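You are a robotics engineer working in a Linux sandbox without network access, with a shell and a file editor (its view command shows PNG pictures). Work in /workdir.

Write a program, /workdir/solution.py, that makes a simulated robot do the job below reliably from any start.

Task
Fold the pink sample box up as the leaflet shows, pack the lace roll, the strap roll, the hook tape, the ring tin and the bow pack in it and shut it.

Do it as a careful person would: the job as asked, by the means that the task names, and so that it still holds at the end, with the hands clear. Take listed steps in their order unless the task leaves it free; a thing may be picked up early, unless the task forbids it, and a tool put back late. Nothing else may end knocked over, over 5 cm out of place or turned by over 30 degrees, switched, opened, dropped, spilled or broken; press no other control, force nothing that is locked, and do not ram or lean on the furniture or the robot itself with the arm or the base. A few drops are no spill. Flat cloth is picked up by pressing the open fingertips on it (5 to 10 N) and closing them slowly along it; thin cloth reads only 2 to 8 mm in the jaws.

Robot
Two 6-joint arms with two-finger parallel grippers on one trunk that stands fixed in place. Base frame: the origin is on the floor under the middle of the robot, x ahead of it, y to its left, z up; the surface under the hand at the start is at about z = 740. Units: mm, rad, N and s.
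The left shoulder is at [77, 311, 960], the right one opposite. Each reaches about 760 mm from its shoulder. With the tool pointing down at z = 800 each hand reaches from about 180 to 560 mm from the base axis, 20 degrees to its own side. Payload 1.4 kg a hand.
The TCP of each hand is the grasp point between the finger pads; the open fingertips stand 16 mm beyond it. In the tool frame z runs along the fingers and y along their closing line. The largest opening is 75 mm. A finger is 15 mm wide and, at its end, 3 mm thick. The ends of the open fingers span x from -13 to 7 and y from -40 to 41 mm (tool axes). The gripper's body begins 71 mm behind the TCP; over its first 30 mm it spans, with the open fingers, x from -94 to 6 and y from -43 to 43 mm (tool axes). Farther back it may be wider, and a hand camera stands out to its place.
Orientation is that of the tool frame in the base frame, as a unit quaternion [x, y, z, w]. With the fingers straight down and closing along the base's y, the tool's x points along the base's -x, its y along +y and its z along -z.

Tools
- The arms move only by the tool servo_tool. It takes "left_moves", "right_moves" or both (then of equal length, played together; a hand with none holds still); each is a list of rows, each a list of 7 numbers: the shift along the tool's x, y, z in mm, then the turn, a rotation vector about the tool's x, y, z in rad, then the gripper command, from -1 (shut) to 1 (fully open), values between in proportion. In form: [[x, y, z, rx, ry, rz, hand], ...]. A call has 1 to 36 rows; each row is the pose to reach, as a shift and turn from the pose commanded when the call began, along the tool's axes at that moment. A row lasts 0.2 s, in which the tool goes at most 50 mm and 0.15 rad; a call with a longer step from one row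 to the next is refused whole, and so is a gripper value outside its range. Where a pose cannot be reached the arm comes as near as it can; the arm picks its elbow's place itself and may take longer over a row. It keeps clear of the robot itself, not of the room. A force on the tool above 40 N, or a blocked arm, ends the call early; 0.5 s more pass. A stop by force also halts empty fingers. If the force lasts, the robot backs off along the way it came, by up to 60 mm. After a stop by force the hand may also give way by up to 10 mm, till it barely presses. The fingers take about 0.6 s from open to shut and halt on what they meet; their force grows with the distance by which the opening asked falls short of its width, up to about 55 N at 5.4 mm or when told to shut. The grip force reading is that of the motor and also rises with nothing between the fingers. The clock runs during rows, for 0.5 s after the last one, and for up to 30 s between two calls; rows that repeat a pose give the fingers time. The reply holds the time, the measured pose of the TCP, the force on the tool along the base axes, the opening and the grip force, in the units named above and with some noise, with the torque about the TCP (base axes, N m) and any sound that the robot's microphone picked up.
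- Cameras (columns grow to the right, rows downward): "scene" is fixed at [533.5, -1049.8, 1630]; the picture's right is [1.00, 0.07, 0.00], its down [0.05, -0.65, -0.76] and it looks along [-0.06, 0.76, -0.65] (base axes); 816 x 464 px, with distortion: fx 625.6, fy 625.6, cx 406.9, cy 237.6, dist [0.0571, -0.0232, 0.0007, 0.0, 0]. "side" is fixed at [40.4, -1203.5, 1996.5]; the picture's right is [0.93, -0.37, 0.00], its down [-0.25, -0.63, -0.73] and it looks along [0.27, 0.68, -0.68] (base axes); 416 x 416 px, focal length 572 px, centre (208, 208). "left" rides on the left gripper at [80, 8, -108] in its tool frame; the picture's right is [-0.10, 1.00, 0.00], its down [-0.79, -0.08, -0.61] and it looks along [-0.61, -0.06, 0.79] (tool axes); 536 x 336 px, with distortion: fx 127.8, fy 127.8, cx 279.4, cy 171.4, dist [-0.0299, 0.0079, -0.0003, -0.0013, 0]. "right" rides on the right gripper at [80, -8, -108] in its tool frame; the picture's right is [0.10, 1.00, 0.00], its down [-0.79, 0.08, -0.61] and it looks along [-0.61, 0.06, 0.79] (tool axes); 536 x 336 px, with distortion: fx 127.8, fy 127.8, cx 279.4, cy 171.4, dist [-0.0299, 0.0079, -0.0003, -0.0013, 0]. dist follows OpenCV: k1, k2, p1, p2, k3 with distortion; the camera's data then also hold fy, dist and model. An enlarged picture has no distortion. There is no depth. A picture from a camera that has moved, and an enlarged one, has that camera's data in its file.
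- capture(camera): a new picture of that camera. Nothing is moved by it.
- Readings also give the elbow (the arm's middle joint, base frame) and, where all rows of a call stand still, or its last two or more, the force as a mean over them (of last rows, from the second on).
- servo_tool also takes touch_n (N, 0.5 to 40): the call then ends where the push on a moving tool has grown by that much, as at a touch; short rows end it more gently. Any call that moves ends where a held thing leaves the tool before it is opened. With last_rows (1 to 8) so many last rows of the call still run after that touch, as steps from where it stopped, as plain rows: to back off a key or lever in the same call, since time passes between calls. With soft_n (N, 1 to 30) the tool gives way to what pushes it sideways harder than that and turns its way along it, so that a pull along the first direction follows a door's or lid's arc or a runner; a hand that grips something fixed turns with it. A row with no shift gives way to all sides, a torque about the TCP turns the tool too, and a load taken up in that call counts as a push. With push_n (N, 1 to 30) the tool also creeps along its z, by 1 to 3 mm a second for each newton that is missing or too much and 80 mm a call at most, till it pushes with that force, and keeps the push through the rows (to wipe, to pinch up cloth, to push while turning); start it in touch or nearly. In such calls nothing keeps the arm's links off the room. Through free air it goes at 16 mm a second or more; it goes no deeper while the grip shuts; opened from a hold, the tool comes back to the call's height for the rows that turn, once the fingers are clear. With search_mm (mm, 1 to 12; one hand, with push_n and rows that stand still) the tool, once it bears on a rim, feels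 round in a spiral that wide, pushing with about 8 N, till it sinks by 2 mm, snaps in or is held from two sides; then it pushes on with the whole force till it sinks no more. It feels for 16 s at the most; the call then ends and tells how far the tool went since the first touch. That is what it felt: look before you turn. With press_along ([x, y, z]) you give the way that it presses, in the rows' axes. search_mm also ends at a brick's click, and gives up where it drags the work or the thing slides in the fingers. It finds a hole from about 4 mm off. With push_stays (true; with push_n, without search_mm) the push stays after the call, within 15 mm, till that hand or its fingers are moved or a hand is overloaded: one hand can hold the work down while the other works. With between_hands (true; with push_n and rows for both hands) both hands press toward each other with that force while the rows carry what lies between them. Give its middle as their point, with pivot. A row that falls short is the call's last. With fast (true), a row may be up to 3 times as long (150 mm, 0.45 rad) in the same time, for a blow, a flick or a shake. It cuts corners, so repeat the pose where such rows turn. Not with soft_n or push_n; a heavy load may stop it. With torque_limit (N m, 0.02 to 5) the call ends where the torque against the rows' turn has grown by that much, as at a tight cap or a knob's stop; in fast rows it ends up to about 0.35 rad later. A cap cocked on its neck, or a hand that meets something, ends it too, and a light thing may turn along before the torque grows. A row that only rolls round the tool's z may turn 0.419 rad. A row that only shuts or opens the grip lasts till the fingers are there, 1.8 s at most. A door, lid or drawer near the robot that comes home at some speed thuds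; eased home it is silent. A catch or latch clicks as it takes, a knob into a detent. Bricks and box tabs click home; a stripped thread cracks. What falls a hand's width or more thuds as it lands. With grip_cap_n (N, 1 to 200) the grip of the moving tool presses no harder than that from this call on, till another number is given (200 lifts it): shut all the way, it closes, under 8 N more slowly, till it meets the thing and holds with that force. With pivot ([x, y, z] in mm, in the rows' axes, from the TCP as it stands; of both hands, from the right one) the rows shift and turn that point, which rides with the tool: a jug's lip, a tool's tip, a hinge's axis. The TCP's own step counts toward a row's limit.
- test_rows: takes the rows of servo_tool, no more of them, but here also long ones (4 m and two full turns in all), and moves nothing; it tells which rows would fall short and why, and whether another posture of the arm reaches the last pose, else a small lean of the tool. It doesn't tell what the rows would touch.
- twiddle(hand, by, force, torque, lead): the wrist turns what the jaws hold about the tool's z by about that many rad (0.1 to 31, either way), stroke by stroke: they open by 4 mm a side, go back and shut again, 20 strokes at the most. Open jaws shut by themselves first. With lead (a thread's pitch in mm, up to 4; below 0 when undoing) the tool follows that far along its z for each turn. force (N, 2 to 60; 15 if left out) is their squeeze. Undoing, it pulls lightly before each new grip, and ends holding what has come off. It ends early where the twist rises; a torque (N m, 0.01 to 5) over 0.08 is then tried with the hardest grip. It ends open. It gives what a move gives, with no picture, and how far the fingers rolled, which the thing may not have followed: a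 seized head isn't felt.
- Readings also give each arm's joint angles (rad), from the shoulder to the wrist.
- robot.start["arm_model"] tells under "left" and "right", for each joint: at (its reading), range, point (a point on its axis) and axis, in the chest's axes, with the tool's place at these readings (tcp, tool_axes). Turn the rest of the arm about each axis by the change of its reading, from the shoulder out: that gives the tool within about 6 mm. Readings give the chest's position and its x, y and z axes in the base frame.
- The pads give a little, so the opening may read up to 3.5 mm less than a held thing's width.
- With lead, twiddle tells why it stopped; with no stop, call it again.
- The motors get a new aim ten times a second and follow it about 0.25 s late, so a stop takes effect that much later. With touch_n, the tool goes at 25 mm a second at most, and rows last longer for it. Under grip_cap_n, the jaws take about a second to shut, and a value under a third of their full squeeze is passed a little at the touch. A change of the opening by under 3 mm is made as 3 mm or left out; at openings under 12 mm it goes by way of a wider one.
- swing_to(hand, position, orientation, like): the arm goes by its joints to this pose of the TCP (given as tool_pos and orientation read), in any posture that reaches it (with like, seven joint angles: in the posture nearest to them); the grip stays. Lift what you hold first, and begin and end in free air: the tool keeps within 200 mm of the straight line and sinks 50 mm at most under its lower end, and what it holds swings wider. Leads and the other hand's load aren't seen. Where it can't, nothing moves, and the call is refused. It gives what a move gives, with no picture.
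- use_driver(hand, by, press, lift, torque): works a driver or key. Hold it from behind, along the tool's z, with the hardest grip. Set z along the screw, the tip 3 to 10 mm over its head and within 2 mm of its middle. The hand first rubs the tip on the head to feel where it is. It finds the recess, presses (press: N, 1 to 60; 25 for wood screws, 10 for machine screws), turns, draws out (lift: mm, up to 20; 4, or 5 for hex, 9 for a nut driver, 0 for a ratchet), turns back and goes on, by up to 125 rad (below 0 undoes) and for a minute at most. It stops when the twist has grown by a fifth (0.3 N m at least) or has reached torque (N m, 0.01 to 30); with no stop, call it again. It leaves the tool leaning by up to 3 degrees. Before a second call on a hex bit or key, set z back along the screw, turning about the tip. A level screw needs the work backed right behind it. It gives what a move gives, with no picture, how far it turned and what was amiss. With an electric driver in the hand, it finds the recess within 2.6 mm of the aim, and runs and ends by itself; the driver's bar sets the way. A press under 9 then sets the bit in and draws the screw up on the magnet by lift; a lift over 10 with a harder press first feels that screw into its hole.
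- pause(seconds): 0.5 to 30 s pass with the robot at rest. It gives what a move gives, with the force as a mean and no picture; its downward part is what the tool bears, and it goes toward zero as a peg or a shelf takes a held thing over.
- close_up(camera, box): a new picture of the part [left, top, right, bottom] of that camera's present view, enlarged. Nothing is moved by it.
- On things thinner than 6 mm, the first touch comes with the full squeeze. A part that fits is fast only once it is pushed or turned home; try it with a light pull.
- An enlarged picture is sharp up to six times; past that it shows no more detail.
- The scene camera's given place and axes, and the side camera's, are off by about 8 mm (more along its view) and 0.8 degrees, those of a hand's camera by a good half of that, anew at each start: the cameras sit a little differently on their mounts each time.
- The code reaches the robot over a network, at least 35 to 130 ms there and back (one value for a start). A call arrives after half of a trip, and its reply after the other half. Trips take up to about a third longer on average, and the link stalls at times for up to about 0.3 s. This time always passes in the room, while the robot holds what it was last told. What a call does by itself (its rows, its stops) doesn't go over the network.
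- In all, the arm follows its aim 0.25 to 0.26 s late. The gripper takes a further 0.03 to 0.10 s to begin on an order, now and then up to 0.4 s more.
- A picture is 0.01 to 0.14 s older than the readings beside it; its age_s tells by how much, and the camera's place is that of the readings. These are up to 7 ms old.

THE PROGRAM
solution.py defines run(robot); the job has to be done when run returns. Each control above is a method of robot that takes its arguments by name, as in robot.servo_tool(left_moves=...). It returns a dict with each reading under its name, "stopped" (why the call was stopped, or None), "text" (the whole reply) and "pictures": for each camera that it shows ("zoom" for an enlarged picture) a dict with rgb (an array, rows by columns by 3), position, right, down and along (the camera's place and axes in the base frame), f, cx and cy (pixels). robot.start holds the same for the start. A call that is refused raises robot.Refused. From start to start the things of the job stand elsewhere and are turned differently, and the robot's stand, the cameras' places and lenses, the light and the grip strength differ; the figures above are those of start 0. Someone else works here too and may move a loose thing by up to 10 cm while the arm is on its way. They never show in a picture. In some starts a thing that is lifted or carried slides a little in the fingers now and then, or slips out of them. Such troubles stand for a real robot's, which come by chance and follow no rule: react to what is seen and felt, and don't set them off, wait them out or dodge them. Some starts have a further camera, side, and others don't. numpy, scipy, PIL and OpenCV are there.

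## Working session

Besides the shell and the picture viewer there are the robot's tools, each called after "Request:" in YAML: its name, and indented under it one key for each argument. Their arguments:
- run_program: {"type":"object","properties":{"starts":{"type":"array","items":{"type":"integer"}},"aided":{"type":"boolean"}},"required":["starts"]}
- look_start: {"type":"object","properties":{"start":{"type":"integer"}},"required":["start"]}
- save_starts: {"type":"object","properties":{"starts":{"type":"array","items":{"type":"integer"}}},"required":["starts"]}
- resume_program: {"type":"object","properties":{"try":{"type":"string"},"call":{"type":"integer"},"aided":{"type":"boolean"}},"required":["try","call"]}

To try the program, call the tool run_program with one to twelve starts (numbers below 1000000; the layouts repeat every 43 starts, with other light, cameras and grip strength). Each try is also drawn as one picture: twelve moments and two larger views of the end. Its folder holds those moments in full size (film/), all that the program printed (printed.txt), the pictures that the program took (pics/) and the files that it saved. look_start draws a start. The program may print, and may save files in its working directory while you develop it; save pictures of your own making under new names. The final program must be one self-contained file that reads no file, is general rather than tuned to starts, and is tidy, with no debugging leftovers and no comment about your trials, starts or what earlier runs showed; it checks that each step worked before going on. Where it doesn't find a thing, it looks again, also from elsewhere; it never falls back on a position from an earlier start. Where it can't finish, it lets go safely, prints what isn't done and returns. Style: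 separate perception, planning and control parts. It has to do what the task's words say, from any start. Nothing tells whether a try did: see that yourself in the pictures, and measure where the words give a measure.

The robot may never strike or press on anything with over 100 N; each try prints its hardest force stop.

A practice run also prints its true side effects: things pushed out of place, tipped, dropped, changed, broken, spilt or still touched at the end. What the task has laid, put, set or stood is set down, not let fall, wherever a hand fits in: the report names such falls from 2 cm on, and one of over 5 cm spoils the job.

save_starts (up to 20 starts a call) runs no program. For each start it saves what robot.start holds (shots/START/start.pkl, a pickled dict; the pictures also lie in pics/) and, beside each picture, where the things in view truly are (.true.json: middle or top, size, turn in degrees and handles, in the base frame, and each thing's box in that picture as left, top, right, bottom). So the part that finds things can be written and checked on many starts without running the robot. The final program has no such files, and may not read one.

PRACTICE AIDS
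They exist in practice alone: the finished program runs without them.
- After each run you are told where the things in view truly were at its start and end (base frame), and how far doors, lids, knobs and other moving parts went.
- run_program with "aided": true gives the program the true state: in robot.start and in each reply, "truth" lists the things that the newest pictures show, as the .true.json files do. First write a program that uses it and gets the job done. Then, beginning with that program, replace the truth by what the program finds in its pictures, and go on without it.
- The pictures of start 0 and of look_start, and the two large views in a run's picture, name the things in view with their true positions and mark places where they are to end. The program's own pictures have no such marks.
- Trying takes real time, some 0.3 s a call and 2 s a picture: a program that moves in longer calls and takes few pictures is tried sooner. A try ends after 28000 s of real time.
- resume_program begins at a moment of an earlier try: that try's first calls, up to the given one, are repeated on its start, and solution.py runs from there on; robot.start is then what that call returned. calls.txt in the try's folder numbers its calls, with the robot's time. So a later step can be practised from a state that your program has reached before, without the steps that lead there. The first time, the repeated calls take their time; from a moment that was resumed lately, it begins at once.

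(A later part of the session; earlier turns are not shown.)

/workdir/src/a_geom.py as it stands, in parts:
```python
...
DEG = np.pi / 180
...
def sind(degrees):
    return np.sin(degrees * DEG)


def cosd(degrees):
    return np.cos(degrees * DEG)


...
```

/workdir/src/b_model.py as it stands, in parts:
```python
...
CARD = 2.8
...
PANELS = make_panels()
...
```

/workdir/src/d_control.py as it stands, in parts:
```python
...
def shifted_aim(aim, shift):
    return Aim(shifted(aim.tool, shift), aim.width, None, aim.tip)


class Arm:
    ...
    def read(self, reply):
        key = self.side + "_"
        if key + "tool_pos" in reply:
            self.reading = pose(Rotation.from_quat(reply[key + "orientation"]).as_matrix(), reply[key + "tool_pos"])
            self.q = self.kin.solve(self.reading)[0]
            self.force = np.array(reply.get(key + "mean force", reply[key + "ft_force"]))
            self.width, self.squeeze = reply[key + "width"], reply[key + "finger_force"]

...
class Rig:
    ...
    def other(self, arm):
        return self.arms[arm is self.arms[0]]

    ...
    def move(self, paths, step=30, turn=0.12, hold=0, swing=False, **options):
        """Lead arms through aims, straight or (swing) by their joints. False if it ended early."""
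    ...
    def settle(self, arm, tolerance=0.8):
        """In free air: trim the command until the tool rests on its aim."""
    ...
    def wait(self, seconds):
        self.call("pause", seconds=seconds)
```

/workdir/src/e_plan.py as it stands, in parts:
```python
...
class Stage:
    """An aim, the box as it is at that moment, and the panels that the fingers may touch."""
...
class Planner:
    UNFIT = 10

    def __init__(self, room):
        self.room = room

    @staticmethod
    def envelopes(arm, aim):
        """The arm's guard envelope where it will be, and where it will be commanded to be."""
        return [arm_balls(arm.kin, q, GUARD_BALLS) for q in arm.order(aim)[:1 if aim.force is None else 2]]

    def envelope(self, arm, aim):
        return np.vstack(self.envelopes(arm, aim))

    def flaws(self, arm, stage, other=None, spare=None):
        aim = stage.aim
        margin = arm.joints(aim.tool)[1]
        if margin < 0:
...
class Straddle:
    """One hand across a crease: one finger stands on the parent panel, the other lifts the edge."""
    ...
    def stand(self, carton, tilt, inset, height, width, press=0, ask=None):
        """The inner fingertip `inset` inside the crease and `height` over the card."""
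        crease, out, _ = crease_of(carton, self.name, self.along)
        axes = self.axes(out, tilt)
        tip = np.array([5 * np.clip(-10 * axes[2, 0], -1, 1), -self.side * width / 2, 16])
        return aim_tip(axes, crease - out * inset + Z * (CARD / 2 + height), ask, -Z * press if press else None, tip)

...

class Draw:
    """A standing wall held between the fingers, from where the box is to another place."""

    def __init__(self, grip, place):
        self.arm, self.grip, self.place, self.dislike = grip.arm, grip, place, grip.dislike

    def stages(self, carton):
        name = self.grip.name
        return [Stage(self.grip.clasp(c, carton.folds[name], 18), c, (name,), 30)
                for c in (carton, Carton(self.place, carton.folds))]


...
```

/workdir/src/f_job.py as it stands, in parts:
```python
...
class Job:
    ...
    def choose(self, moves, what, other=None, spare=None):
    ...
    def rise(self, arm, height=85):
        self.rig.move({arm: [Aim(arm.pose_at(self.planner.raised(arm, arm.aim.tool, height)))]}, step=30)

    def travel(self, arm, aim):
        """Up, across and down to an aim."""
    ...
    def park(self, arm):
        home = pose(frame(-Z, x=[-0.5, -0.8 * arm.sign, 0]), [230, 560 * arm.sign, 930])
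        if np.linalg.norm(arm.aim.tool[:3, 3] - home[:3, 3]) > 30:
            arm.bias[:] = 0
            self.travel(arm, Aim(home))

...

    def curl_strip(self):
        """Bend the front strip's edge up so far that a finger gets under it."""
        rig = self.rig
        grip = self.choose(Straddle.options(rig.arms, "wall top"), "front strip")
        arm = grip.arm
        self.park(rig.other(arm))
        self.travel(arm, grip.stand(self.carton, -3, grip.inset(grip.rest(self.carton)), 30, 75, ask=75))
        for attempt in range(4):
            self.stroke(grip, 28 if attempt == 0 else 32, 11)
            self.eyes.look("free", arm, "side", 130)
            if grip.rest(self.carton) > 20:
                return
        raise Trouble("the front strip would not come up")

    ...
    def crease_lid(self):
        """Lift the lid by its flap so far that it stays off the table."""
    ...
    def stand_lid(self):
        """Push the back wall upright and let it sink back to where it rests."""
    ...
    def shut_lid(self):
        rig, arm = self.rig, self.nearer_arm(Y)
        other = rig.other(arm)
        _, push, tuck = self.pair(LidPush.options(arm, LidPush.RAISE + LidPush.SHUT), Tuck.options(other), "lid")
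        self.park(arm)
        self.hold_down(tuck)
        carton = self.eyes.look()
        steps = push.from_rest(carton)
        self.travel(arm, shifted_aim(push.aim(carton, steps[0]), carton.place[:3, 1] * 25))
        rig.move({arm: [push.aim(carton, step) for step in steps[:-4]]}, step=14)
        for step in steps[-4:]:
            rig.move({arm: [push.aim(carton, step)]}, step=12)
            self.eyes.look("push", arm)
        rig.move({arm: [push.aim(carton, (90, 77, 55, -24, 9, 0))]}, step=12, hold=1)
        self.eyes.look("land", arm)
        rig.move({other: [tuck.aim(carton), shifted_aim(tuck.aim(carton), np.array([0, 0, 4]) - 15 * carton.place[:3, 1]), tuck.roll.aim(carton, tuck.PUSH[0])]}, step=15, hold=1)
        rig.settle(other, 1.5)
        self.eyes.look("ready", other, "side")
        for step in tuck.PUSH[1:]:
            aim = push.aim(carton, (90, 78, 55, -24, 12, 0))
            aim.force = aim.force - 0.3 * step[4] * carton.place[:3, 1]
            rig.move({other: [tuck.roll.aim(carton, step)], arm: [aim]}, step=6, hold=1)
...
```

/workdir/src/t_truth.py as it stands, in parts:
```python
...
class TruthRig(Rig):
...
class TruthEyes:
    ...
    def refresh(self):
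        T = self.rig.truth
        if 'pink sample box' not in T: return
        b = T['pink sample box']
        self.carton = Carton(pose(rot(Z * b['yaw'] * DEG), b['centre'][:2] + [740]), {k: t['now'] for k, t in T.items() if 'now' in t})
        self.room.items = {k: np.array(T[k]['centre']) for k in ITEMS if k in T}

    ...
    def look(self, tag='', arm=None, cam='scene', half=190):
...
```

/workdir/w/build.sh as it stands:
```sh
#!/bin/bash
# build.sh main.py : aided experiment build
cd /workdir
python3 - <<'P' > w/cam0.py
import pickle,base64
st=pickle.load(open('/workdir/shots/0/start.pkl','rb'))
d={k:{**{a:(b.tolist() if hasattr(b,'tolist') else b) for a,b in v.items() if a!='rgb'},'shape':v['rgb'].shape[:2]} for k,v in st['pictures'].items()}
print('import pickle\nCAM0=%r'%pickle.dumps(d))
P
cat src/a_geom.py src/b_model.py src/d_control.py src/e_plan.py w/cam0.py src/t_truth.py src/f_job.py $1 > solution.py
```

View /workdir/w/m.png

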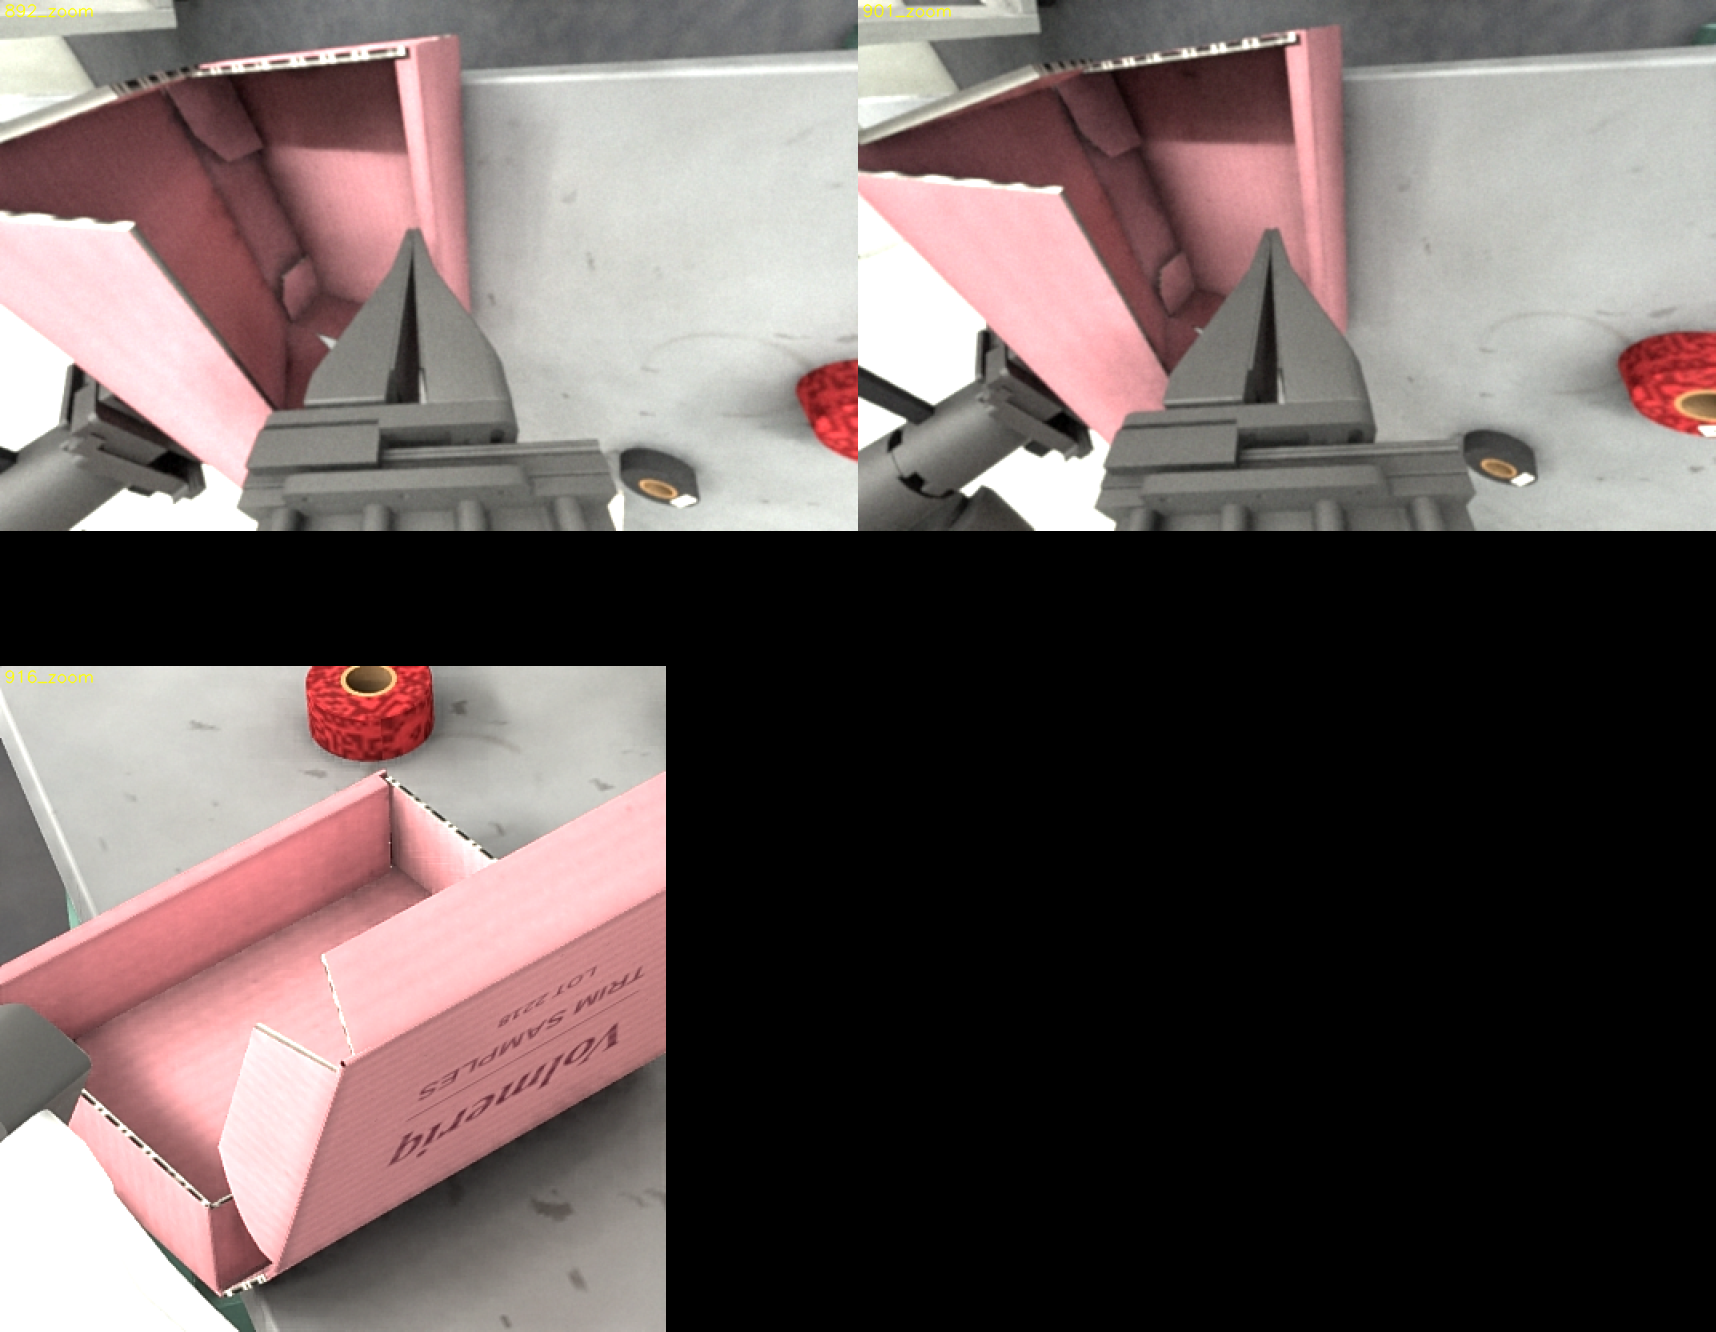

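```bash
cd /workdir && python3 - <<'P'
import re
s=open('src/e_plan.py').read()
s=s.replace('''class Draw:''','''class Overfold(Straddle):
    """The same grip from farther inside: the outer fingertip passes over the crease and presses the panel down."""

    INSET, TILT = 48, 32

    def opening(self, angle):
        beyond = (angle - 90 - self.TILT) * DEG
        return self.INSET * (cosd(self.TILT) - sind(self.TILT) * np.tan(beyond)) + CARD / 2 / np.cos(beyond)

    def stages(self, carton):
        touch = self.panels + (PANELS[self.name].parent,)
        return [Stage(self.stand(carton, tilt, self.INSET, 0, width, self.press), carton, touch, width)
                for tilt, width in ((10, 75), (self.TILT, 28))]


class Draw:''')
s=s.replace('''    @staticmethod
    def options(arms, name):
        reach = 25 if "wing" in name or name == "wall top" else 56
        return [Straddle(arm''','''    @classmethod
    def options(cls, arms, name):
        reach = 25 if "wing" in name or name == "wall top" else 56
        return [cls(arm''')
open('src/e_plan.py','w').write(s)
s=open('src/f_job.py').read()
s=s.replace('''    def curl_strip(self):''','''    def overfold(self, name, wanted=88):
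        """Press a standing panel so far over that it springs back to the wanted angle."""
        rig = self.rig
        grip = self.choose(Overfold.options(rig.arms, name), name)
        arm, inset, tilt = grip.arm, grip.INSET, grip.TILT
        self.park(rig.other(arm))
        self.travel(arm, grip.stand(self.carton, 10, inset, 45, 75, ask=75))
        peak = wanted / 0.66 + 18
        for attempt in range(4):
            carton = self.carton
            rig.move({arm: [grip.stand(carton, 10, inset, 6, 75, ask=75)]}, step=15, hold=1)
            rig.settle(arm)
            rig.move({arm: [grip.stand(carton, 10, inset, 0, 75), grip.stand(carton, 10, inset, 0, 75, grip.press)]}, step=10, hold=1)
            widths = np.linspace(70, grip.opening(90 + tilt), 7)
            rig.move({arm: [grip.stand(carton, t, inset, 0, w, grip.press, ask=w) for t, w in zip(np.linspace(10, tilt, 7), widths)]},
                     step=8, turn=0.06, grip_cap_n=30)
            self.eyes.look("flush", arm)
            rig.move({arm: [grip.stand(carton, tilt, inset, 0, w, grip.press, ask=w - 2)
                            for w in np.linspace(widths[-1], grip.opening(peak), 4)[1:] for _ in range(2)]}, step=8, hold=4)
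            self.eyes.look("over", arm)
            rig.wait(3)
            rig.move({arm: [grip.stand(carton, t, inset, 0, w, grip.press, ask=w) for t, w in zip(np.linspace(tilt, 15, 7), np.linspace(32, 75, 7))]},
                     step=8, turn=0.08)
            rig.move({arm: [grip.stand(carton, 12, inset, 0, 75), grip.stand(carton, 10, inset, 12, 75)]}, step=20)
            rest = self.eyes.look("free", arm).folds[name]
            if rest > wanted - 2:
                break
            peak += min(8, (wanted - rest) / 0.66)
        self.rise(arm)

    def curl_strip(self):''')
open('src/f_job.py','w').write(s)
P
cat > w/x1.py <<'P'
def run(robot):
    rig=TruthRig(robot); job=Job(rig,TruthEyes(rig)); job.eyes.look(); job.eyes.look(cam='side')
    for k,v in {'left front ear':90,'left side':89,'right side':89,'right front ear':90,'left back ear':90,'right back ear':88,'wall top':90,'front wall':90,'inner wall':90,'left lid wing':80,'right lid wing':80,'lid flap':80,'back wall':0,'lid':0}.items(): rig.truth.setdefault(k,{'now':v})
    job.eyes.refresh(); job.eyes.hand=True; job.eyes.focus=190; job.eyes.look('start')
    job.overfold('left lid wing',90); job.overfold('right lid wing',90)
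    for a in rig.arms: job.park(a)
    job.eyes.look('end')
P
w/build.sh w/x1.py; cat w/mock.py | head -40; tail -5 runs/042_start0/printed.txt; grep -n "" runs/043_start0/printed.txt | head -20
```

```text
import sys,pickle,json,runpy,numpy as np,glob,time
from scipy.spatial.transform import Rotation as Rot
class Mock:
    class Refused(Exception): pass
    def __init__(s,n,ns,edit=None):
        s.start=pickle.load(open('/workdir/shots/%d/start.pkl'%n,'rb')); s.ns=ns
        th={}
        for f in glob.glob('/workdir/shots/%d/pics/*.true.json'%n):
            for t in json.load(open(f))['things']: th[t['name']]=t
        for k,v in (edit or {}).items():
            if k=='box': th['pink sample box'].update(centre=[v[0],v[1],741],yaw=v[2])
            else:
                for p in ns['PANELS']:
                    if ns['short'](p)==k: th['pink sample box '+p]=dict(name='pink sample box '+p,now=v)
        s.start['truth']=list(th.values()); s.r={k:v for k,v in s.start.items() if k not in('pictures','arm_model')}; s.c=0
    def servo_tool(s,**k):
        for side in ('left','right'):
            rows=k.get(side+'_moves')
            if not rows: continue
            assert len(rows)<=36; a=np.array([[0]*7]+rows); assert abs(a[:,6]).max()<=1
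            assert np.linalg.norm(np.diff(a[:,:3],axis=0),axis=1).max()<=50,'step'
            assert (Rot.from_rotvec(a[:-1,3:6]).inv()*Rot.from_rotvec(a[1:,3:6])).magnitude().max()<=0.15,'turn'
            R=Rot.from_quat(s.r[side+'_orientation']); r=rows[-1]
            s.r[side+'_tool_pos']=list(np.array(s.r[side+'_tool_pos'])+R.apply(r[:3])); R=R*Rot.from_rotvec(r[3:6]); s.r[side+'_orientation']=list(R.as_quat())
            if 'grip_cap_n' in k: s.c+=1
            s.r[side+'_width']=(r[6]+1)*37.5 if r[6]>-1 or 'grip_cap_n' not in k else 62
        return dict(s.r,stopped=None,text='time_s')
    def test_rows(s,**k): return dict(text='time_s',stopped=None)
    def pause(s,**k): return dict(s.r,stopped=None,text='time_s')
    def close_up(s,camera,box): return dict(pictures={'zoom':s.start['pictures'][camera]},text='',stopped=None,truth=s.r['truth'])
    def capture(s,camera): return dict(pictures={camera:s.start['pictures'][camera]},text='',stopped=None)
if __name__=='__main__':
    ns=runpy.run_path('/workdir/solution.py'); t=time.time()
    ns['run'](Mock(int(sys.argv[1]),ns,eval('dict(%s)'%(sys.argv[2] if len(sys.argv)>2 else ''))));print('cpu',time.time()-t)
148 push [  3.  92. 137.] F[ 7.  4. -0.] w0.0/17 lid=81 | box 427 40 745 180 3
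151 push [-3. 94. 99.] F[-0.  4.  2.] w0.0/17 lid=87 | box 424 48 742 176 
154 push [-12. 101.  82.] F[ 9. 10.  4.] w0.0/17 bw=21 lid=88 rlw=80 | box 423 63 741 172 
161 done [-37. 248. 140.] F[ 2. -0. -0.] w0.0/17 rbe=81 bw=8 lid=46 llw=79 | box 423 64 741 172 
166 end  rlw=79 | box 423 64 741 172 
1:plan right back ear left {'side': -1, 'lean': 0, 'first': 80} {}
2:plan hold right {'spot': (-40, 240), 'turn': 0, 'lean': 0, 'tilt': 0, 'press': 12, 'width': 60} {'card': 0.2, 'arms': 1.1}
3:19 in [87. 63. 23.] F[-4.  5. -3.] w2.4/29 rs=89 rfe=90 rbe=141 ls=89 lfe=90 lbe=80 fw=89 wt=83 iw=96 bw=-2 lid=2 lf=83 rlw=81 llw=81 | box 426 39 742 179 
4:25 free 20 [81. 81. 24.] F[ 2. -2.  0.] w30.4/0 rbe=84 bw=-1 lid=1 | box 426 39 742 179 
5:84.3
6:29 in [87. 63. 24.] F[-4.  4. -2.] w2.4/29 rbe=141 bw=-2 | box 426 39 742 179 
7:36 free 30 [81. 80. 24.] F[ 2. -2.  0.] w30.4/0 rbe=84 bw=-1 | box 426 39 742 179 
8:84.4
9:40 in [88. 62. 25.] F[-3.  3. -2.] w2.4/29 rbe=141 lid=0 | box 427 39 742 179 
10:50 free 60 [81. 80. 24.] F[-1.  2. -0.] w30.4/0 rbe=84 lid=1 | box 427 39 742 179 
11:84.5
12:53 later [81. 80. 24.] F[-1.  1. -0.] w30.4/0  | box 427 39 742 179 
13:84.5
```

```bash
cd /workdir && cat runs/044_start0/printed.txt | cut -c1-150; sed -n '636,646p' runs/044_start0/calls.txt | cut -c1-150; wc -l runs/044_start0/calls.txt; grep -n "done\|end" runs/042_start0/printed.txt | cut -c1-150
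```

```text
plan slide right {} {}
16 slid [103.   1.  86.] F[ 2.  4. -2.] w25.3/0  | box 403 31 742 -180 
plan right back ear 2.0 left {'side': -1, 'lean': -8, 'first': 79.6}
plan right back ear 2.0 right {'spot': (-40, 240), 'turn': 0, 'lean': 0, 'tilt': 0}
plan right back ear 3.2 right {'side': -1, 'lean': -24, 'first': 79.6}
plan right back ear 3.2 left {'spot': (-40, -40), 'turn': 90, 'lean': 24, 'tilt': 0}
30 grip [77. 84. 24.] F[ 1. -1. -0.] w2.4/23 rbe=79 lf=81 llw=81 | box 403 31 742 180 
33 in [89. 57. 25.] F[-4.  3. -2.] w2.5/24 rbe=150 bw=-2 lid=2 | box 402 31 742 -180 
41 done [75. 78. 87.] F[-0. -0. -1.] w20.4/0 rbe=88 bw=-1 lid=1 | box 402 31 742 -180 
plan left back ear 3.2 left {'side': 1, 'lean': -24, 'first': 80.3}
plan left back ear 3.2 right {'spot': (-40, 240), 'turn': 90, 'lean': -24, 'tilt': 0}
58 grip [-62.  85.  23.] F[ 1. -1.  0.] w2.5/24 lbe=81 bw=0 lid=0 | box 402 31 742 -180 
61 in [-84.  41.  24.] F[ 3. -2. -1.] w2.5/23 lbe=154 bw=-2 lid=1 | box 402 31 742 -180 
69 done [-63.  77.  85.] F[ 1. -1.  1.] w20.6/0 lbe=90 bw=0 lid=0 | box 402 31 742 -180 
plan lid 1.1 right {'side': -1, 'lean': -24, 'along': 40}
plan lid 1.1 left {'spot': (-30, 10), 'turn': 30, 'lean': 12, 'tilt': 0}
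86 grip [ 43. 281.  15.] F[-0. -0.  1.] w2.4/24  | box 403 31 745 -180 2
89 lifted [ 42. 200. 166.] F[ 2.  4. -1.] w2.4/25 bw=40 lf=77 | box 403 32 744 180 2
96 done [ 58. 266. 104.] F[ 1. -0. -1.] w25.3/0 bw=13 lf=80 | box 404 32 741 180 
plan back wall 1.5 right {'side': -1, 'lean': 0, 'along': 0}
plan back wall 1.5 left {'spot': (-20, -20), 'turn': 30, 'lean': 12, 'tilt': 25}
110 push [  3. 266.  25.] F[0. 2. 0.] w0.0/0 rs=90 ls=90 fw=90 wt=95 iw=84 | box 405 32 741 180 
113 push [  3. 249.  71.] F[-3.  3. -2.] w0.0/0 lid=4 | box 405 32 742 180 
116 push [  4. 223. 110.] F[ 6.  1. -0.] w0.0/0 lid=8 | box 405 32 742 180 
119 push [  3. 186. 141.] F[ 3.  2. -1.] w0.0/0 lid=12 | box 405 32 742 180 
122 push [  2. 133. 159.] F[ 6.  3. -1.] w0.0/0 bw=64 | box 405 32 742 180 
125 push [  4.  93. 136.] F[0. 2. 2.] w0.0/0 fw=89 lid=10 | box 405 32 742 180 
128 push [  3.  72. 104.] F[-3.  1.  2.] w0.0/0 bw=91 lid=9 | box 405 32 742 180 
131 push [ 2. 71. 78.] F[4. 6. 2.] w0.0/0 rbe=90 lid=17 | box 405 32 742 180 
138 done [  2. 227. 137.] F[ 1. -1.  0.] w0.1/0 bw=44 lid=6 | box 404 34 742 -180 
144 end  rbe=88 | box 404 34 742 -180 
636 955.7 s servo_tool
637 958.8 s servo_tool
638 960.2 s servo_tool
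639 961.4 s servo_tool
640 961.4 s close_up
641 961.5 s close_up
642 961.5 s close_up
643 961.6 s close_up
644 966.6 s servo_tool
645 967.5 s servo_tool
646 972.6 s servo_tool
785 runs/044_start0/calls.txt
9:49 done [101. 228.  61.] F[ 0.  1. -3.] w25.3/0 rlw=81 | box 497 73 741 160 
16:85 done [-96. 244.  58.] F[ 0. -0. -1.] w25.3/0 llw=81 | box 502 75 741 160 
23:119 done [ 59. 262. 105.] F[-1.  1.  0.] w25.3/0 bw=7 lid=13 lf=79 | box 426 39 741 180 
34:161 done [-37. 248. 140.] F[ 2. -0. -0.] w0.0/17 rbe=81 bw=8 lid=46 llw=79 | box 423 64 741 172 
35:166 end  rlw=79 | box 423 64 741 172 
```

```bash
cd /workdir && sed -n '705,714p' runs/044_start0/calls.txt; python3 w/mock.py 0 'box=(402,31,180),rs=89,ls=89,rfe=90,lfe=90,rbe=88,lbe=90,fw=90,wt=90,iw=90,rlw=88,llw=88,lf=80' | grep -v "^[0-9]"
```

```text
705 1072.0 s servo_tool
706 1072.9 s servo_tool
707 1074.3 s servo_tool
708 1075.4 s servo_tool
709 1075.5 s close_up
710 1075.5 s close_up
711 1079.8 s servo_tool
712 1084.8 s servo_tool
713 1086.3 s servo_tool
714 1088.3 s servo_tool
plan left lid wing right {'side': -1, 'lean': 6, 'along': 0} {'lead': 0.7}
plan right lid wing right {'side': -1, 'lean': 0, 'along': 0} {'reach': 0.1, 'lead': 0.1}
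cpu 1.2282180786132812
```

```bash
cd /workdir && cat > w/x1.py <<'P'
def run(robot):
    rig=TruthRig(robot); job=Job(rig,TruthEyes(rig)); job.eyes.look(); job.eyes.look(cam='side')
    for k,v in {'left front ear':90,'left side':89,'right side':89,'right front ear':90,'left back ear':90,'right back ear':88,'wall top':90,'front wall':90,'inner wall':90,'left lid wing':80,'right lid wing':80,'lid flap':80,'back wall':0,'lid':0}.items(): rig.truth.setdefault(k,{'now':v})
    job.eyes.refresh(); job.eyes.hand=True; job.eyes.focus=190; job.eyes.look('start')
    job.overfold('left lid wing',90); job.overfold('right lid wing',90)
    for a in rig.arms: job.park(a)
    job.eyes.look('end')
P
w/build.sh w/x1.py
```

```text
(no output)
```

Request:
resume_program:
  try: "044_start0"
  call: 710
  aided: true

```text
start 0: the program ran to its end; ended at 1142 s after 44 calls; force stops 0; side effects: none; picture: runs/046_start0/film.png
truly, at the start (base frame, mm): pink sample box middle [466.0, 69.0, 741.0], turned -167.0 degrees; lace roll middle [466.0, 343.0, 752.0], turned 137.0 degrees; pink sample box inside top [467.0, 67.0, 743.0], turned -167.0 degrees; strap roll middle [613.0, 293.0, 749.0], turned 169.0 degrees; hook tape middle [696.0, -281.0, 754.0], turned 41.0 degrees; ring tin middle [546.0, -323.0, 750.0], turned -33.0 degrees; bow pack middle [530.0, -407.0, 751.0], turned -65.0 degrees; pink sample box right lid wing middle [400.0, -158.0, 741.0], turned to 0.0 degrees (shut 90.0, open 0.0); pink sample box right back ear middle [368.0, -60.0, 741.0], turned to 0.0 degrees (shut 90.0, open 0.0); pink sample box lid middle [511.0, -130.0, 741.0], turned to 0.0 degrees (shut 90.0, open 0.0); pink sample box lid flap middle [532.0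, -222.0, 741.0], turned to 0.0 degrees (shut 90.0, open 0.0); pink sample box back wall middle [489.0, -33.0, 741.0], turned to -0.0 degrees (shut 90.0, open 0.0); pink sample box right side middle [345.0, 41.0, 741.0], turned to 0.0 degrees (shut 90.0, open 0.0); pink sample box inner wall middle [432.0, 220.0, 741.0], turned to 0.0 degrees (shut 90.0, open 0.0); pink sample box left lid wing middle [623.0, -107.0, 741.0], turned to 0.0 degrees (shut 90.0, open 0.0); pink sample box wall top middle [438.0, 196.0, 741.0], turned to -0.0 degrees (shut 90.0, open 0.0)
truly, at the end (base frame, mm): pink sample box middle [402.0, 32.0, 742.0], turned 180.0 degrees; lace roll middle [466.0, 343.0, 752.0], turned 137.0 degrees; pink sample box inside top [402.0, 30.0, 743.0], turned 180.0 degrees; strap roll middle [613.0, 293.0, 749.0], turned 169.0 degrees; hook tape middle [696.0, -281.0, 754.0], turned 41.0 degrees; ring tin middle [546.0, -323.0, 750.0], turned -33.0 degrees; bow pack middle [530.0, -407.0, 751.0], turned -65.0 degrees; pink sample box lid flap middle [402.0, -250.0, 760.0], turned to 81.3 degrees (shut 90.0, open 0.0); pink sample box right lid wing middle [305.0, -174.0, 759.0], turned to 89.4 degrees (shut 90.0, open 0.0)
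truly, parts that move: pink sample box right lid wing turns from 90 (shut) to 0 (open) degrees: 0 at the start, 0 to 152 on the way, 89.4 at the end; pink sample box right back ear turns from 90 (shut) to 0 (open) degrees: 0 at the start, 0 to 149.5 on the way, 88 at the end; pink sample box lid turns from 90 (shut) to 0 (open) degrees: 0 at the start, 0 to 1.7 on the way, 0.2 at the end; pink sample box lid flap turns from 90 (shut) to 0 (open) degrees: 0 at the start, 0 to 83.7 on the way, 81.3 at the end; pink sample box back wall turns from 90 (shut) to 0 (open) degrees: -0 at the start, -2.2 to 0.1 on the way, -0.3 at the end; pink sample box right side turns from 90 (shut) to 0 (open) degrees: 0 at the start, 0 to 88.8 on the way, 88.8 at the end; pink sample box inner wall turns from 90 (shut) to 0 (open) degrees: 0 at the start, 0 to 95.7 on the way, 95.7 at the end; pink sample box left lid wing turns from 90 (shut) to 0 (open) degrees: 0 at the start, 0 to 151.8 on the way, 88.7 at the end
3 start   | box 402 31 742 -180 
plan left lid wing right {'side': -1, 'lean': 6, 'along': 0} {'lead': 0.7}
16 flush [-53. 219.  11.] F[ 2.  2. 24.] w41.5/0 wt=83 llw=123 | box 403 32 742 -180 
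19 over [-54. 220.  11.] F[ 1.  2. 24.] w25.1/0 llw=152 | box 403 32 742 -180 
24 free [-49. 216.  19.] F[3. 1. 1.] w75.0/0 llw=89 | box 403 32 742 -180 
plan right lid wing right {'side': -1, 'lean': 0, 'along': 0} {'reach': 0.1, 'lead': 0.1}
32 flush [ 50. 213.   9.] F[ 3.  0. 26.] w41.1/0 rlw=118 | box 402 31 742 180 
35 over [ 50. 214.   8.] F[ 1.  0. 27.] w23.4/0 rlw=152 | box 402 31 742 180 
40 free [ 49. 217.  14.] F[-5. -0. -2.] w75.0/0 rlw=89 | box 402 32 742 180 
44 end   | box 402 32 742 180
```

```bash
cd /workdir && python3 - <<'P'
s=open('src/f_job.py').read()
a=s.index('        rig.move({arm: [push.aim(carton, (90, 77, 55, -24, 9, 0))]}')
s=s[:a]+'''        def down(lid, force):
            aim = push.aim(carton, (90, lid, 55, -24, 0, force))
            return aim
        rig.move({arm: [down(77, 9)]}, step=12, hold=1)
        self.eyes.look("land", arm)
        rig.move({other: [tuck.aim(carton), shifted_aim(tuck.aim(carton), np.array([0, 0, 4]) - 15 * carton.place[:3, 1]), tuck.roll.aim(carton, tuck.PUSH[0])]}, step=15, hold=1)
        rig.settle(other, 1.5)
        self.eyes.look("ready", other, "side")
        if self.carton.folds['lid'] < 65: return
        for step in tuck.PUSH[1:]:
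            aim = down(78, 12)
            aim.force = aim.force - 0.3 * step[4] * carton.place[:3, 1]
            rig.move({other: [tuck.roll.aim(carton, step)], arm: [aim]}, step=6, hold=1)
            self.eyes.look("tuck", other, "side")
        rig.move({other: [tuck.roll.aim(carton, (5, 58, -25, 0, 0, 0)), tuck.roll.aim(carton, (-25, 75, -25, 0, 0, 0))]}, step=12)
        self.eyes.look("left", other, "side")
        self.park(other)
        rig.move({arm: [down(90, 18)]}, step=8, hold=3)
        self.eyes.look("press", arm)
        for f in (8, 4, 0):
            rig.move({arm: [down(90, f)]}, step=8, hold=3)
            self.eyes.look("ease", arm)
        rig.move({arm: [shifted_aim(down(90, 0), 50 * Z)]}, step=15)
        self.eyes.look("off", arm)
        self.park(arm)
'''
open('src/f_job.py','w').write(s)
P
cat > w/x1.py <<'P'
def run(robot):
    rig=TruthRig(robot); job=Job(rig,TruthEyes(rig)); job.eyes.look(); job.eyes.look(cam='side')
    for k,v in {'left front ear':90,'left side':89,'right side':89,'right front ear':90,'left back ear':90,'right back ear':88,'wall top':90,'front wall':90,'inner wall':90,'left lid wing':89,'right lid wing':89,'lid flap':80,'back wall':0,'lid':0}.items(): rig.truth.setdefault(k,{'now':v})
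    job.eyes.refresh(); job.eyes.focus=100; job.eyes.look('start')
    job.crease_lid(); job.stand_lid()
    for a in rig.arms: job.park(a)
    job.eyes.look('stood');job.eyes.hand=True; job.eyes.focus=20
    job.shut_lid()
    rig.wait(5); job.eyes.look('end',half=130); job.eyes.look('end',cam='side',half=130)
P
w/build.sh w/x1.py
```

```text
(no output)
```

Request:
resume_program:
  try: "046_start0"
  call: 754
  aided: true

```text
start 0: the program ran to its end; ended at 1293 s after 121 calls; force stops 0; side effects: none; picture: runs/047_start0/film.png
truly, at the start (base frame, mm): pink sample box middle [466.0, 69.0, 741.0], turned -167.0 degrees; lace roll middle [466.0, 343.0, 752.0], turned 137.0 degrees; pink sample box inside top [467.0, 67.0, 743.0], turned -167.0 degrees; strap roll middle [613.0, 293.0, 749.0], turned 169.0 degrees; hook tape middle [696.0, -281.0, 754.0], turned 41.0 degrees; ring tin middle [546.0, -323.0, 750.0], turned -33.0 degrees; bow pack middle [530.0, -407.0, 751.0], turned -65.0 degrees; pink sample box right lid wing middle [400.0, -158.0, 741.0], turned to 0.0 degrees (shut 90.0, open 0.0); pink sample box right back ear middle [368.0, -60.0, 741.0], turned to 0.0 degrees (shut 90.0, open 0.0); pink sample box lid middle [511.0, -130.0, 741.0], turned to 0.0 degrees (shut 90.0, open 0.0); pink sample box lid flap middle [532.0, -222.0, 741.0], turned to 0.0 degrees (shut 90.0, open 0.0); pink sample box back wall middle [489.0, -33.0, 741.0], turned to -0.0 degrees (shut 90.0, open 0.0); pink sample box right side middle [345.0, 41.0, 741.0], turned to 0.0 degrees (shut 90.0, open 0.0); pink sample box inner wall middle [432.0, 220.0, 741.0], turned to 0.0 degrees (shut 90.0, open 0.0); pink sample box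 left lid wing middle [623.0, -107.0, 741.0], turned to 0.0 degrees (shut 90.0, open 0.0); pink sample box wall top middle [438.0, 196.0, 741.0], turned to -0.0 degrees (shut 90.0, open 0.0)
truly, at the end (base frame, mm): pink sample box middle [400.0, 72.0, 741.0], turned -175.0 degrees; lace roll middle [466.0, 343.0, 752.0], turned 137.0 degrees; pink sample box inside top [400.0, 70.0, 743.0], turned -175.0 degrees; strap roll middle [613.0, 293.0, 749.0], turned 169.0 degrees; hook tape middle [696.0, -281.0, 754.0], turned 41.0 degrees; ring tin middle [546.0, -323.0, 750.0], turned -33.0 degrees; bow pack middle [530.0, -407.0, 751.0], turned -65.0 degrees
truly, parts that move: pink sample box right lid wing turns from 90 (shut) to 0 (open) degrees: 0 at the start, 0 to 152 on the way, 89.4 at the end; pink sample box right back ear turns from 90 (shut) to 0 (open) degrees: 0 at the start, 0 to 90.1 on the way, 88 at the end; pink sample box lid turns from 90 (shut) to 0 (open) degrees: 0 at the start, -0.3 to 86.5 on the way, 52.4 at the end; pink sample box lid flap turns from 90 (shut) to 0 (open) degrees: 0 at the start, 0 to 81.4 on the way, 55.5 at the end; pink sample box back wall turns from 90 (shut) to 0 (open) degrees: -0 at the start, -0.5 to 90.6 on the way, 52.4 at the end; pink sample box right side turns from 90 (shut) to 0 (open) degrees: 0 at the start, 0 to 89.8 on the way, 89.8 at the end; pink sample box inner wall turns from 90 (shut) to 0 (open) degrees: 0 at the start, 0 to 95.7 on the way, 84.2 at the end; pink sample box left lid wing turns from 90 (shut) to 0 (open) degrees: 0 at the start, 0 to 151.8 on the way, 88.7 at the end
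2. 281.  15.] F[ 0. -0.  1.] w2.5/23 fw=89 wt=83 iw=96 | box 403 32 741 180 
16 lifted [ 43. 192. 170.] F[ 2.  4. -1.] w2.4/24 bw=43 lid=12 lf=75 | box 403 32 741 -180 
22 done [ 53. 265. 107.] F[ 0. -0. -0.] w25.5/0 bw=15 lid=0 lf=80 | box 403 32 741 -180 
plan back wall 1.3 right {'side': -1, 'lean': 0, 'along': 0}
plan back wall 1.3 left {'spot': (-20, -20), 'turn': 30, 'lean': 12, 'tilt': 25}
35 push [  6. 264.  33.] F[-2.  2. -2.] w0.0/20 ls=90 fw=90 wt=95 iw=84 | box 403 32 742 -180 
37 push [  6. 248.  76.] F[ 1.  2. -1.] w0.0/20 lid=3 | box 403 32 742 -180 
39 push [  7. 221. 115.] F[-2.  1. -1.] w0.0/20 lid=8 | box 403 32 742 -180 
41 push [  8. 179. 151.] F[ 1.  1. -2.] w0.0/20 lid=11 | box 404 32 742 -180 
43 push [  7. 126. 165.] F[0. 2. 0.] w0.0/20 bw=66 lid=12 | box 404 32 742 -180 
45 push [  7.  84. 139.] F[3. 2. 1.] w0.0/20 fw=89 bw=82 lid=10 | box 404 32 742 -180 
47 push [  8.  66. 108.] F[-1.  1.  2.] w0.0/20 bw=91 lid=13 | box 404 32 742 -180 
49 push [ 8. 65. 90.] F[7. 6. 2.] w0.0/20 rbe=90 lid=20 | box 404 32 742 -180 
55 done [  7. 222. 148.] F[ 2. -1.  0.] w0.0/20 rs=90 bw=45 lid=8 | box 404 33 742 -180 
62 stood  rbe=88 | box 404 33 742 -180 
plan lid 2.1 right {'side': -1, 'lean': 8, 'along': -25}
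plan lid 2.1 left {}
74 push [-21.  62.  91.] F[8. 7. 2.] w0.0/20 fw=90 bw=91 lid=23 | box 404 33 741 -180 
77 push [-20.  48.  83.] F[-1.  3.  2.] w0.0/20 fw=89 lid=43 | box 404 33 741 -180 
80 push [-20.  39.  73.] F[2. 3. 2.] w0.0/20 fw=90 lid=60 | box 404 33 741 -180 
83 push [-20.  35.  68.] F[4. 5. 7.] w0.0/20 fw=89 lid=67 | box 404 33 741 -180 
86 land [-20.  34.  70.] F[-2.  1. 13.] w0.0/20 lid=68 | box 404 33 741 -180 
89 ready [ 29. -94.  63.] F[-2.  1. -1.] w0.0/16 lid=81 lf=63 | box 404 33 741 -180 
92 tuck [ 28. -77.  63.] F[-4.  1. -0.] w0.0/16 lid=85 lf=45 | box 404 33 741 -180 
95 tuck [ 25. -44.  72.] F[-0. -0. -0.] w0.0/17  | box 404 33 741 -180 
98 left [  31. -108.   75.] F[-0. -0.  1.] w0.0/16 lf=44 | box 404 33 741 -180 
103 press [-20.  29.  60.] F[ 1.  1. 22.] w0.0/20 rbe=90 lid=86 | box 404 34 741 -180 
106 ease [-21.  32.  56.] F[0. 2. 9.] w0.0/20  | box 404 34 741 -180 
109 ease [-21.  32.  55.] F[-1.  1.  5.] w0.0/20  | box 404 34 741 -180 
112 ease [-22.  33.  57.] F[-4. -1.  0.] w0.0/20 bw=90 lid=82 lf=55 | box 402 39 741 -179 
115 off [-19.  66. 101.] F[ 9.  3. -1.] w0.0/20 rbe=88 lbe=88 bw=63 lid=59 | box 399 70 742 -176 
120 end  bw=52 lid=52 lf=56 | box 400 72 741 -175 
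121 end   | box 400 72 741 -175
```

```bash
cd /workdir && python3 - <<'P'
s=open('src/f_job.py').read()
a=s.index('        rig.move({arm: [push.aim(carton, step) for step in steps[:-4]]}, step=14)')
s=s[:a]+'''        def down(lid, force):
            return push.aim(carton, (90, lid, 55, -24, 0, force))
        rig.move({arm: [push.aim(carton, step) for step in steps[:-2]]}, step=14)
        rig.move({arm: [push.aim(carton, (90, 54, 52, -24, 1, 6))]}, step=12, hold=1)
        self.eyes.look("push", arm)
        rig.move({other: [tuck.aim(carton), shifted_aim(tuck.aim(carton), np.array([0, 0, 4]) - 25 * carton.place[:3, 1])]}, step=15, hold=1)
        self.eyes.look("ready", other, "side")
        for lid, f in ((62, 6), (70, 6), (77, 7), (84, 8), (90, 10), (90, 18)):
            rig.move({arm: [down(lid, f)]}, step=8, hold=2)
            self.eyes.look("press", other, "side")
        for f in (8, 4, 2, 0):
            rig.move({arm: [down(90, f)]}, step=8, hold=3)
            self.eyes.look("ease", other, "side")
        rig.move({arm: [shifted_aim(down(90, 0), 50 * Z)]}, step=15)
        self.eyes.look("off", other)
        self.park(arm)
        self.park(other)
'''
open('src/f_job.py','w').write(s)
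P
cat > w/x1.py <<'P'
def run(robot):
    rig=TruthRig(robot); job=Job(rig,TruthEyes(rig)); job.eyes.look(); job.eyes.look(cam='side')
    for k,v in {'left front ear':90,'left side':89,'right side':89,'right front ear':90,'left back ear':90,'right back ear':88,'wall top':90,'front wall':90,'inner wall':90,'left lid wing':89,'right lid wing':89,'lid flap':80,'back wall':0,'lid':0}.items(): rig.truth.setdefault(k,{'now':v})
    job.eyes.refresh(); job.eyes.focus=100; job.eyes.look('start')
    job.overfold('lid flap',99)
    job.crease_lid(); job.stand_lid()
    for a in rig.arms: job.park(a)
    job.eyes.look('stood');job.eyes.hand=True; job.eyes.focus=20
    job.shut_lid()
    rig.wait(5); job.eyes.look('end',half=130); job.eyes.look('end',cam='side',half=130)
P
w/build.sh w/x1.py;  python3 w/mock.py 0 'box=(402,31,180),rs=89,ls=89,rfe=90,lfe=90,rbe=88,lbe=90,fw=90,wt=90,iw=90,rlw=88,llw=88,lf=98' | grep -v "^[0-9]"
```

```text
plan lid flap right {'side': -1, 'lean': 0, 'along': 28.0} {'lead': 0.3}
plan lid 1.5 right {'side': -1, 'lean': -24, 'along': 40}
plan lid 1.5 left {'spot': (-30, 10), 'turn': 0, 'lean': 12, 'tilt': 20}
plan back wall 1.3 right {'side': -1, 'lean': 0, 'along': 0}
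plan back wall 1.3 left {'spot': (-20, -20), 'turn': 30, 'lean': 12, 'tilt': 25}
plan lid 2.1 right {'side': -1, 'lean': 0, 'along': -25}
plan lid 2.1 left {}
cpu 9.50443410873413
```

Request:
resume_program:
  try: "046_start0"
  call: 754
  aided: true

```text
start 0: the program ran to its end; ended at 1322 s after 135 calls; force stops 0; side effects: none; picture: runs/048_start0/film.png
truly, at the start (base frame, mm): pink sample box middle [466.0, 69.0, 741.0], turned -167.0 degrees; lace roll middle [466.0, 343.0, 752.0], turned 137.0 degrees; pink sample box inside top [467.0, 67.0, 743.0], turned -167.0 degrees; strap roll middle [613.0, 293.0, 749.0], turned 169.0 degrees; hook tape middle [696.0, -281.0, 754.0], turned 41.0 degrees; ring tin middle [546.0, -323.0, 750.0], turned -33.0 degrees; bow pack middle [530.0, -407.0, 751.0], turned -65.0 degrees; pink sample box right lid wing middle [400.0, -158.0, 741.0], turned to 0.0 degrees (shut 90.0, open 0.0); pink sample box right back ear middle [368.0, -60.0, 741.0], turned to 0.0 degrees (shut 90.0, open 0.0); pink sample box lid middle [511.0, -130.0, 741.0], turned to 0.0 degrees (shut 90.0, open 0.0); pink sample box lid flap middle [532.0, -222.0, 741.0], turned to 0.0 degrees (shut 90.0, open 0.0); pink sample box back wall middle [489.0, -33.0, 741.0], turned to -0.0 degrees (shut 90.0, open 0.0); pink sample box right side middle [345.0, 41.0, 741.0], turned to 0.0 degrees (shut 90.0, open 0.0); pink sample box inner wall middle [432.0, 220.0, 741.0], turned to 0.0 degrees (shut 90.0, open 0.0); pink sample box left lid wing middle [623.0, -107.0, 741.0], turned to 0.0 degrees (shut 90.0, open 0.0); pink sample box wall top middle [438.0, 196.0, 741.0], turned to -0.0 degrees (shut 90.0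, open 0.0)
truly, at the end (base frame, mm): pink sample box middle [396.0, 104.0, 741.0], turned -174.0 degrees; lace roll middle [466.0, 343.0, 752.0], turned 137.0 degrees; pink sample box inside top [396.0, 102.0, 743.0], turned -174.0 degrees; strap roll middle [613.0, 293.0, 749.0], turned 169.0 degrees; hook tape middle [696.0, -281.0, 754.0], turned 41.0 degrees; ring tin middle [546.0, -323.0, 750.0], turned -33.0 degrees; bow pack middle [530.0, -407.0, 751.0], turned -65.0 degrees; pink sample box wall top middle [387.0, 182.0, 786.0], turned to 94.8 degrees (shut 90.0, open 0.0); pink sample box front wall middle [387.0, 185.0, 764.0], turned to 89.4 degrees (shut 90.0, open 0.0); pink sample box inner wall middle [388.0, 178.0, 764.0], turned to 84.2 degrees (shut 90.0, open 0.0)
truly, parts that move: pink sample box right lid wing turns from 90 (shut) to 0 (open) degrees: 0 at the start, 0 to 89.4 on the way, 89.4 at the end; pink sample box right back ear turns from 90 (shut) to 0 (open) degrees: 0 at the start, 0 to 90.1 on the way, 88 at the end; pink sample box lid turns from 90 (shut) to 0 (open) degrees: 0 at the start, -0.4 to 75.6 on the way, 44.3 at the end; pink sample box lid flap turns from 90 (shut) to 0 (open) degrees: 0 at the start, 0 to 167.4 on the way, 85.7 at the end; pink sample box back wall turns from 90 (shut) to 0 (open) degrees: -0 at the start, -0.3 to 90.6 on the way, 51.1 at the end; pink sample box right side turns from 90 (shut) to 0 (open) degrees: 0 at the start, 0 to 89.8 on the way, 89.8 at the end; pink sample box inner wall turns from 90 (shut) to 0 (open) degrees: 0 at the start, 0 to 95.7 on the way, 84.2 at the end; pink sample box left lid wing turns from 90 (shut) to 0 (open) degrees: 0 at the start, 0 to 88.7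 on the way, 88.7 at the end
lan lid 1.6 right {'side': -1, 'lean': -24, 'along': 40}
plan lid 1.6 left {'spot': (-30, 10), 'turn': 0, 'lean': 12, 'tilt': 20}
31 grip [ 39. 280.  15.] F[ 0. -0.  1.] w2.4/23 fw=89 wt=83 iw=96 lf=88 | box 404 33 745 179 2
33 lifted [ 38. 193. 170.] F[ 1.  3. -1.] w2.4/23 bw=43 lid=13 lf=81 | box 404 33 744 179 2
39 done [ 52. 260. 105.] F[-1.  0. -1.] w25.3/0 bw=15 lid=0 lf=86 | box 405 33 741 179 
plan back wall 1.3 right {'side': -1, 'lean': 0, 'along': 0}
plan back wall 1.3 left {'spot': (-20, -20), 'turn': 30, 'lean': 12, 'tilt': 25}
52 push [  7. 263.  31.] F[-2.  2. -0.] w0.0/21 ls=90 wt=94 iw=85 | box 405 33 742 179 
54 push [  7. 248.  74.] F[-2.  2. -1.] w0.0/22 lid=3 | box 405 33 742 179 
56 push [  8. 220. 115.] F[-4.  1. -1.] w0.0/22 wt=95 iw=84 lid=8 | box 405 33 742 179 
58 push [  8. 180. 151.] F[-6.  1. -0.] w0.0/22 lid=11 | box 405 34 743 179 1
60 push [  8. 129. 165.] F[-3.  1.  0.] w0.0/23 bw=64 lid=12 | box 406 34 743 179 1
62 push [  7.  85. 141.] F[ 5.  3. -1.] w0.0/22 bw=82 lid=10 | box 406 34 742 179 
64 push [  8.  67. 109.] F[-0.  2.  2.] w0.0/23 bw=91 lid=12 | box 406 34 742 179 
66 push [ 8. 67. 90.] F[6. 7. 3.] w0.0/22 rbe=90 lid=17 | box 406 34 742 179 
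72 done [ 10. 222. 150.] F[0. 1. 1.] w0.0/22 rs=90 bw=44 lid=6 | box 405 36 742 180 
78 stood  rbe=88 | box 405 36 742 180 
plan lid 2.1 right {'side': -1, 'lean': 8, 'along': -25}
plan lid 2.1 left {}
90 push [-20.  41.  71.] F[9. 5. 3.] w0.0/22 bw=91 lid=62 | box 405 36 741 180 
93 ready [  29. -104.   51.] F[-2.  0. -1.] w0.0/0 rbe=90 | box 405 36 741 180 
96 press [  29. -104.   51.] F[-2.  0. -1.] w0.0/0 lid=70 | box 405 36 741 180 
99 press [  29. -104.   51.] F[-2.  0. -1.] w0.0/0 lid=76 | box 405 36 741 180 
102 press [  29. -104.   51.] F[-2.  1. -0.] w0.0/0  | box 405 36 741 180 
105 press [  29. -104.   51.] F[-2.  1. -1.] w0.0/0  | box 405 36 741 180 
108 press [  29. -104.   51.] F[-2.  1. -1.] w0.0/0  | box 405 36 741 180 
111 press [  29. -104.   51.] F[-2.  1. -0.] w0.0/0  | box 405 36 741 180 
114 ease [  30. -104.   51.] F[-1.  0. -0.] w0.0/0  | box 405 36 741 180 
117 ease [ 30. -97.  51.] F[-1.  1. -0.] w0.0/0  | box 405 43 741 -180 
120 ease [ 29. -95.  51.] F[-1.  0. -1.] w0.0/0  | box 404 45 741 -180 
123 ease [ 29. -92.  52.] F[-1.  1. -1.] w0.0/0 bw=90 lid=75 | box 404 48 741 -180 
126 off [ 16. -39.  52.] F[-1.  1. -1.] w0.0/0 bw=54 lid=46 | box 395 103 741 -175 
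134 end  rbe=88 bw=51 lid=44 | box 396 104 741 -174 
135 end   | box 396 104 741 -174
```

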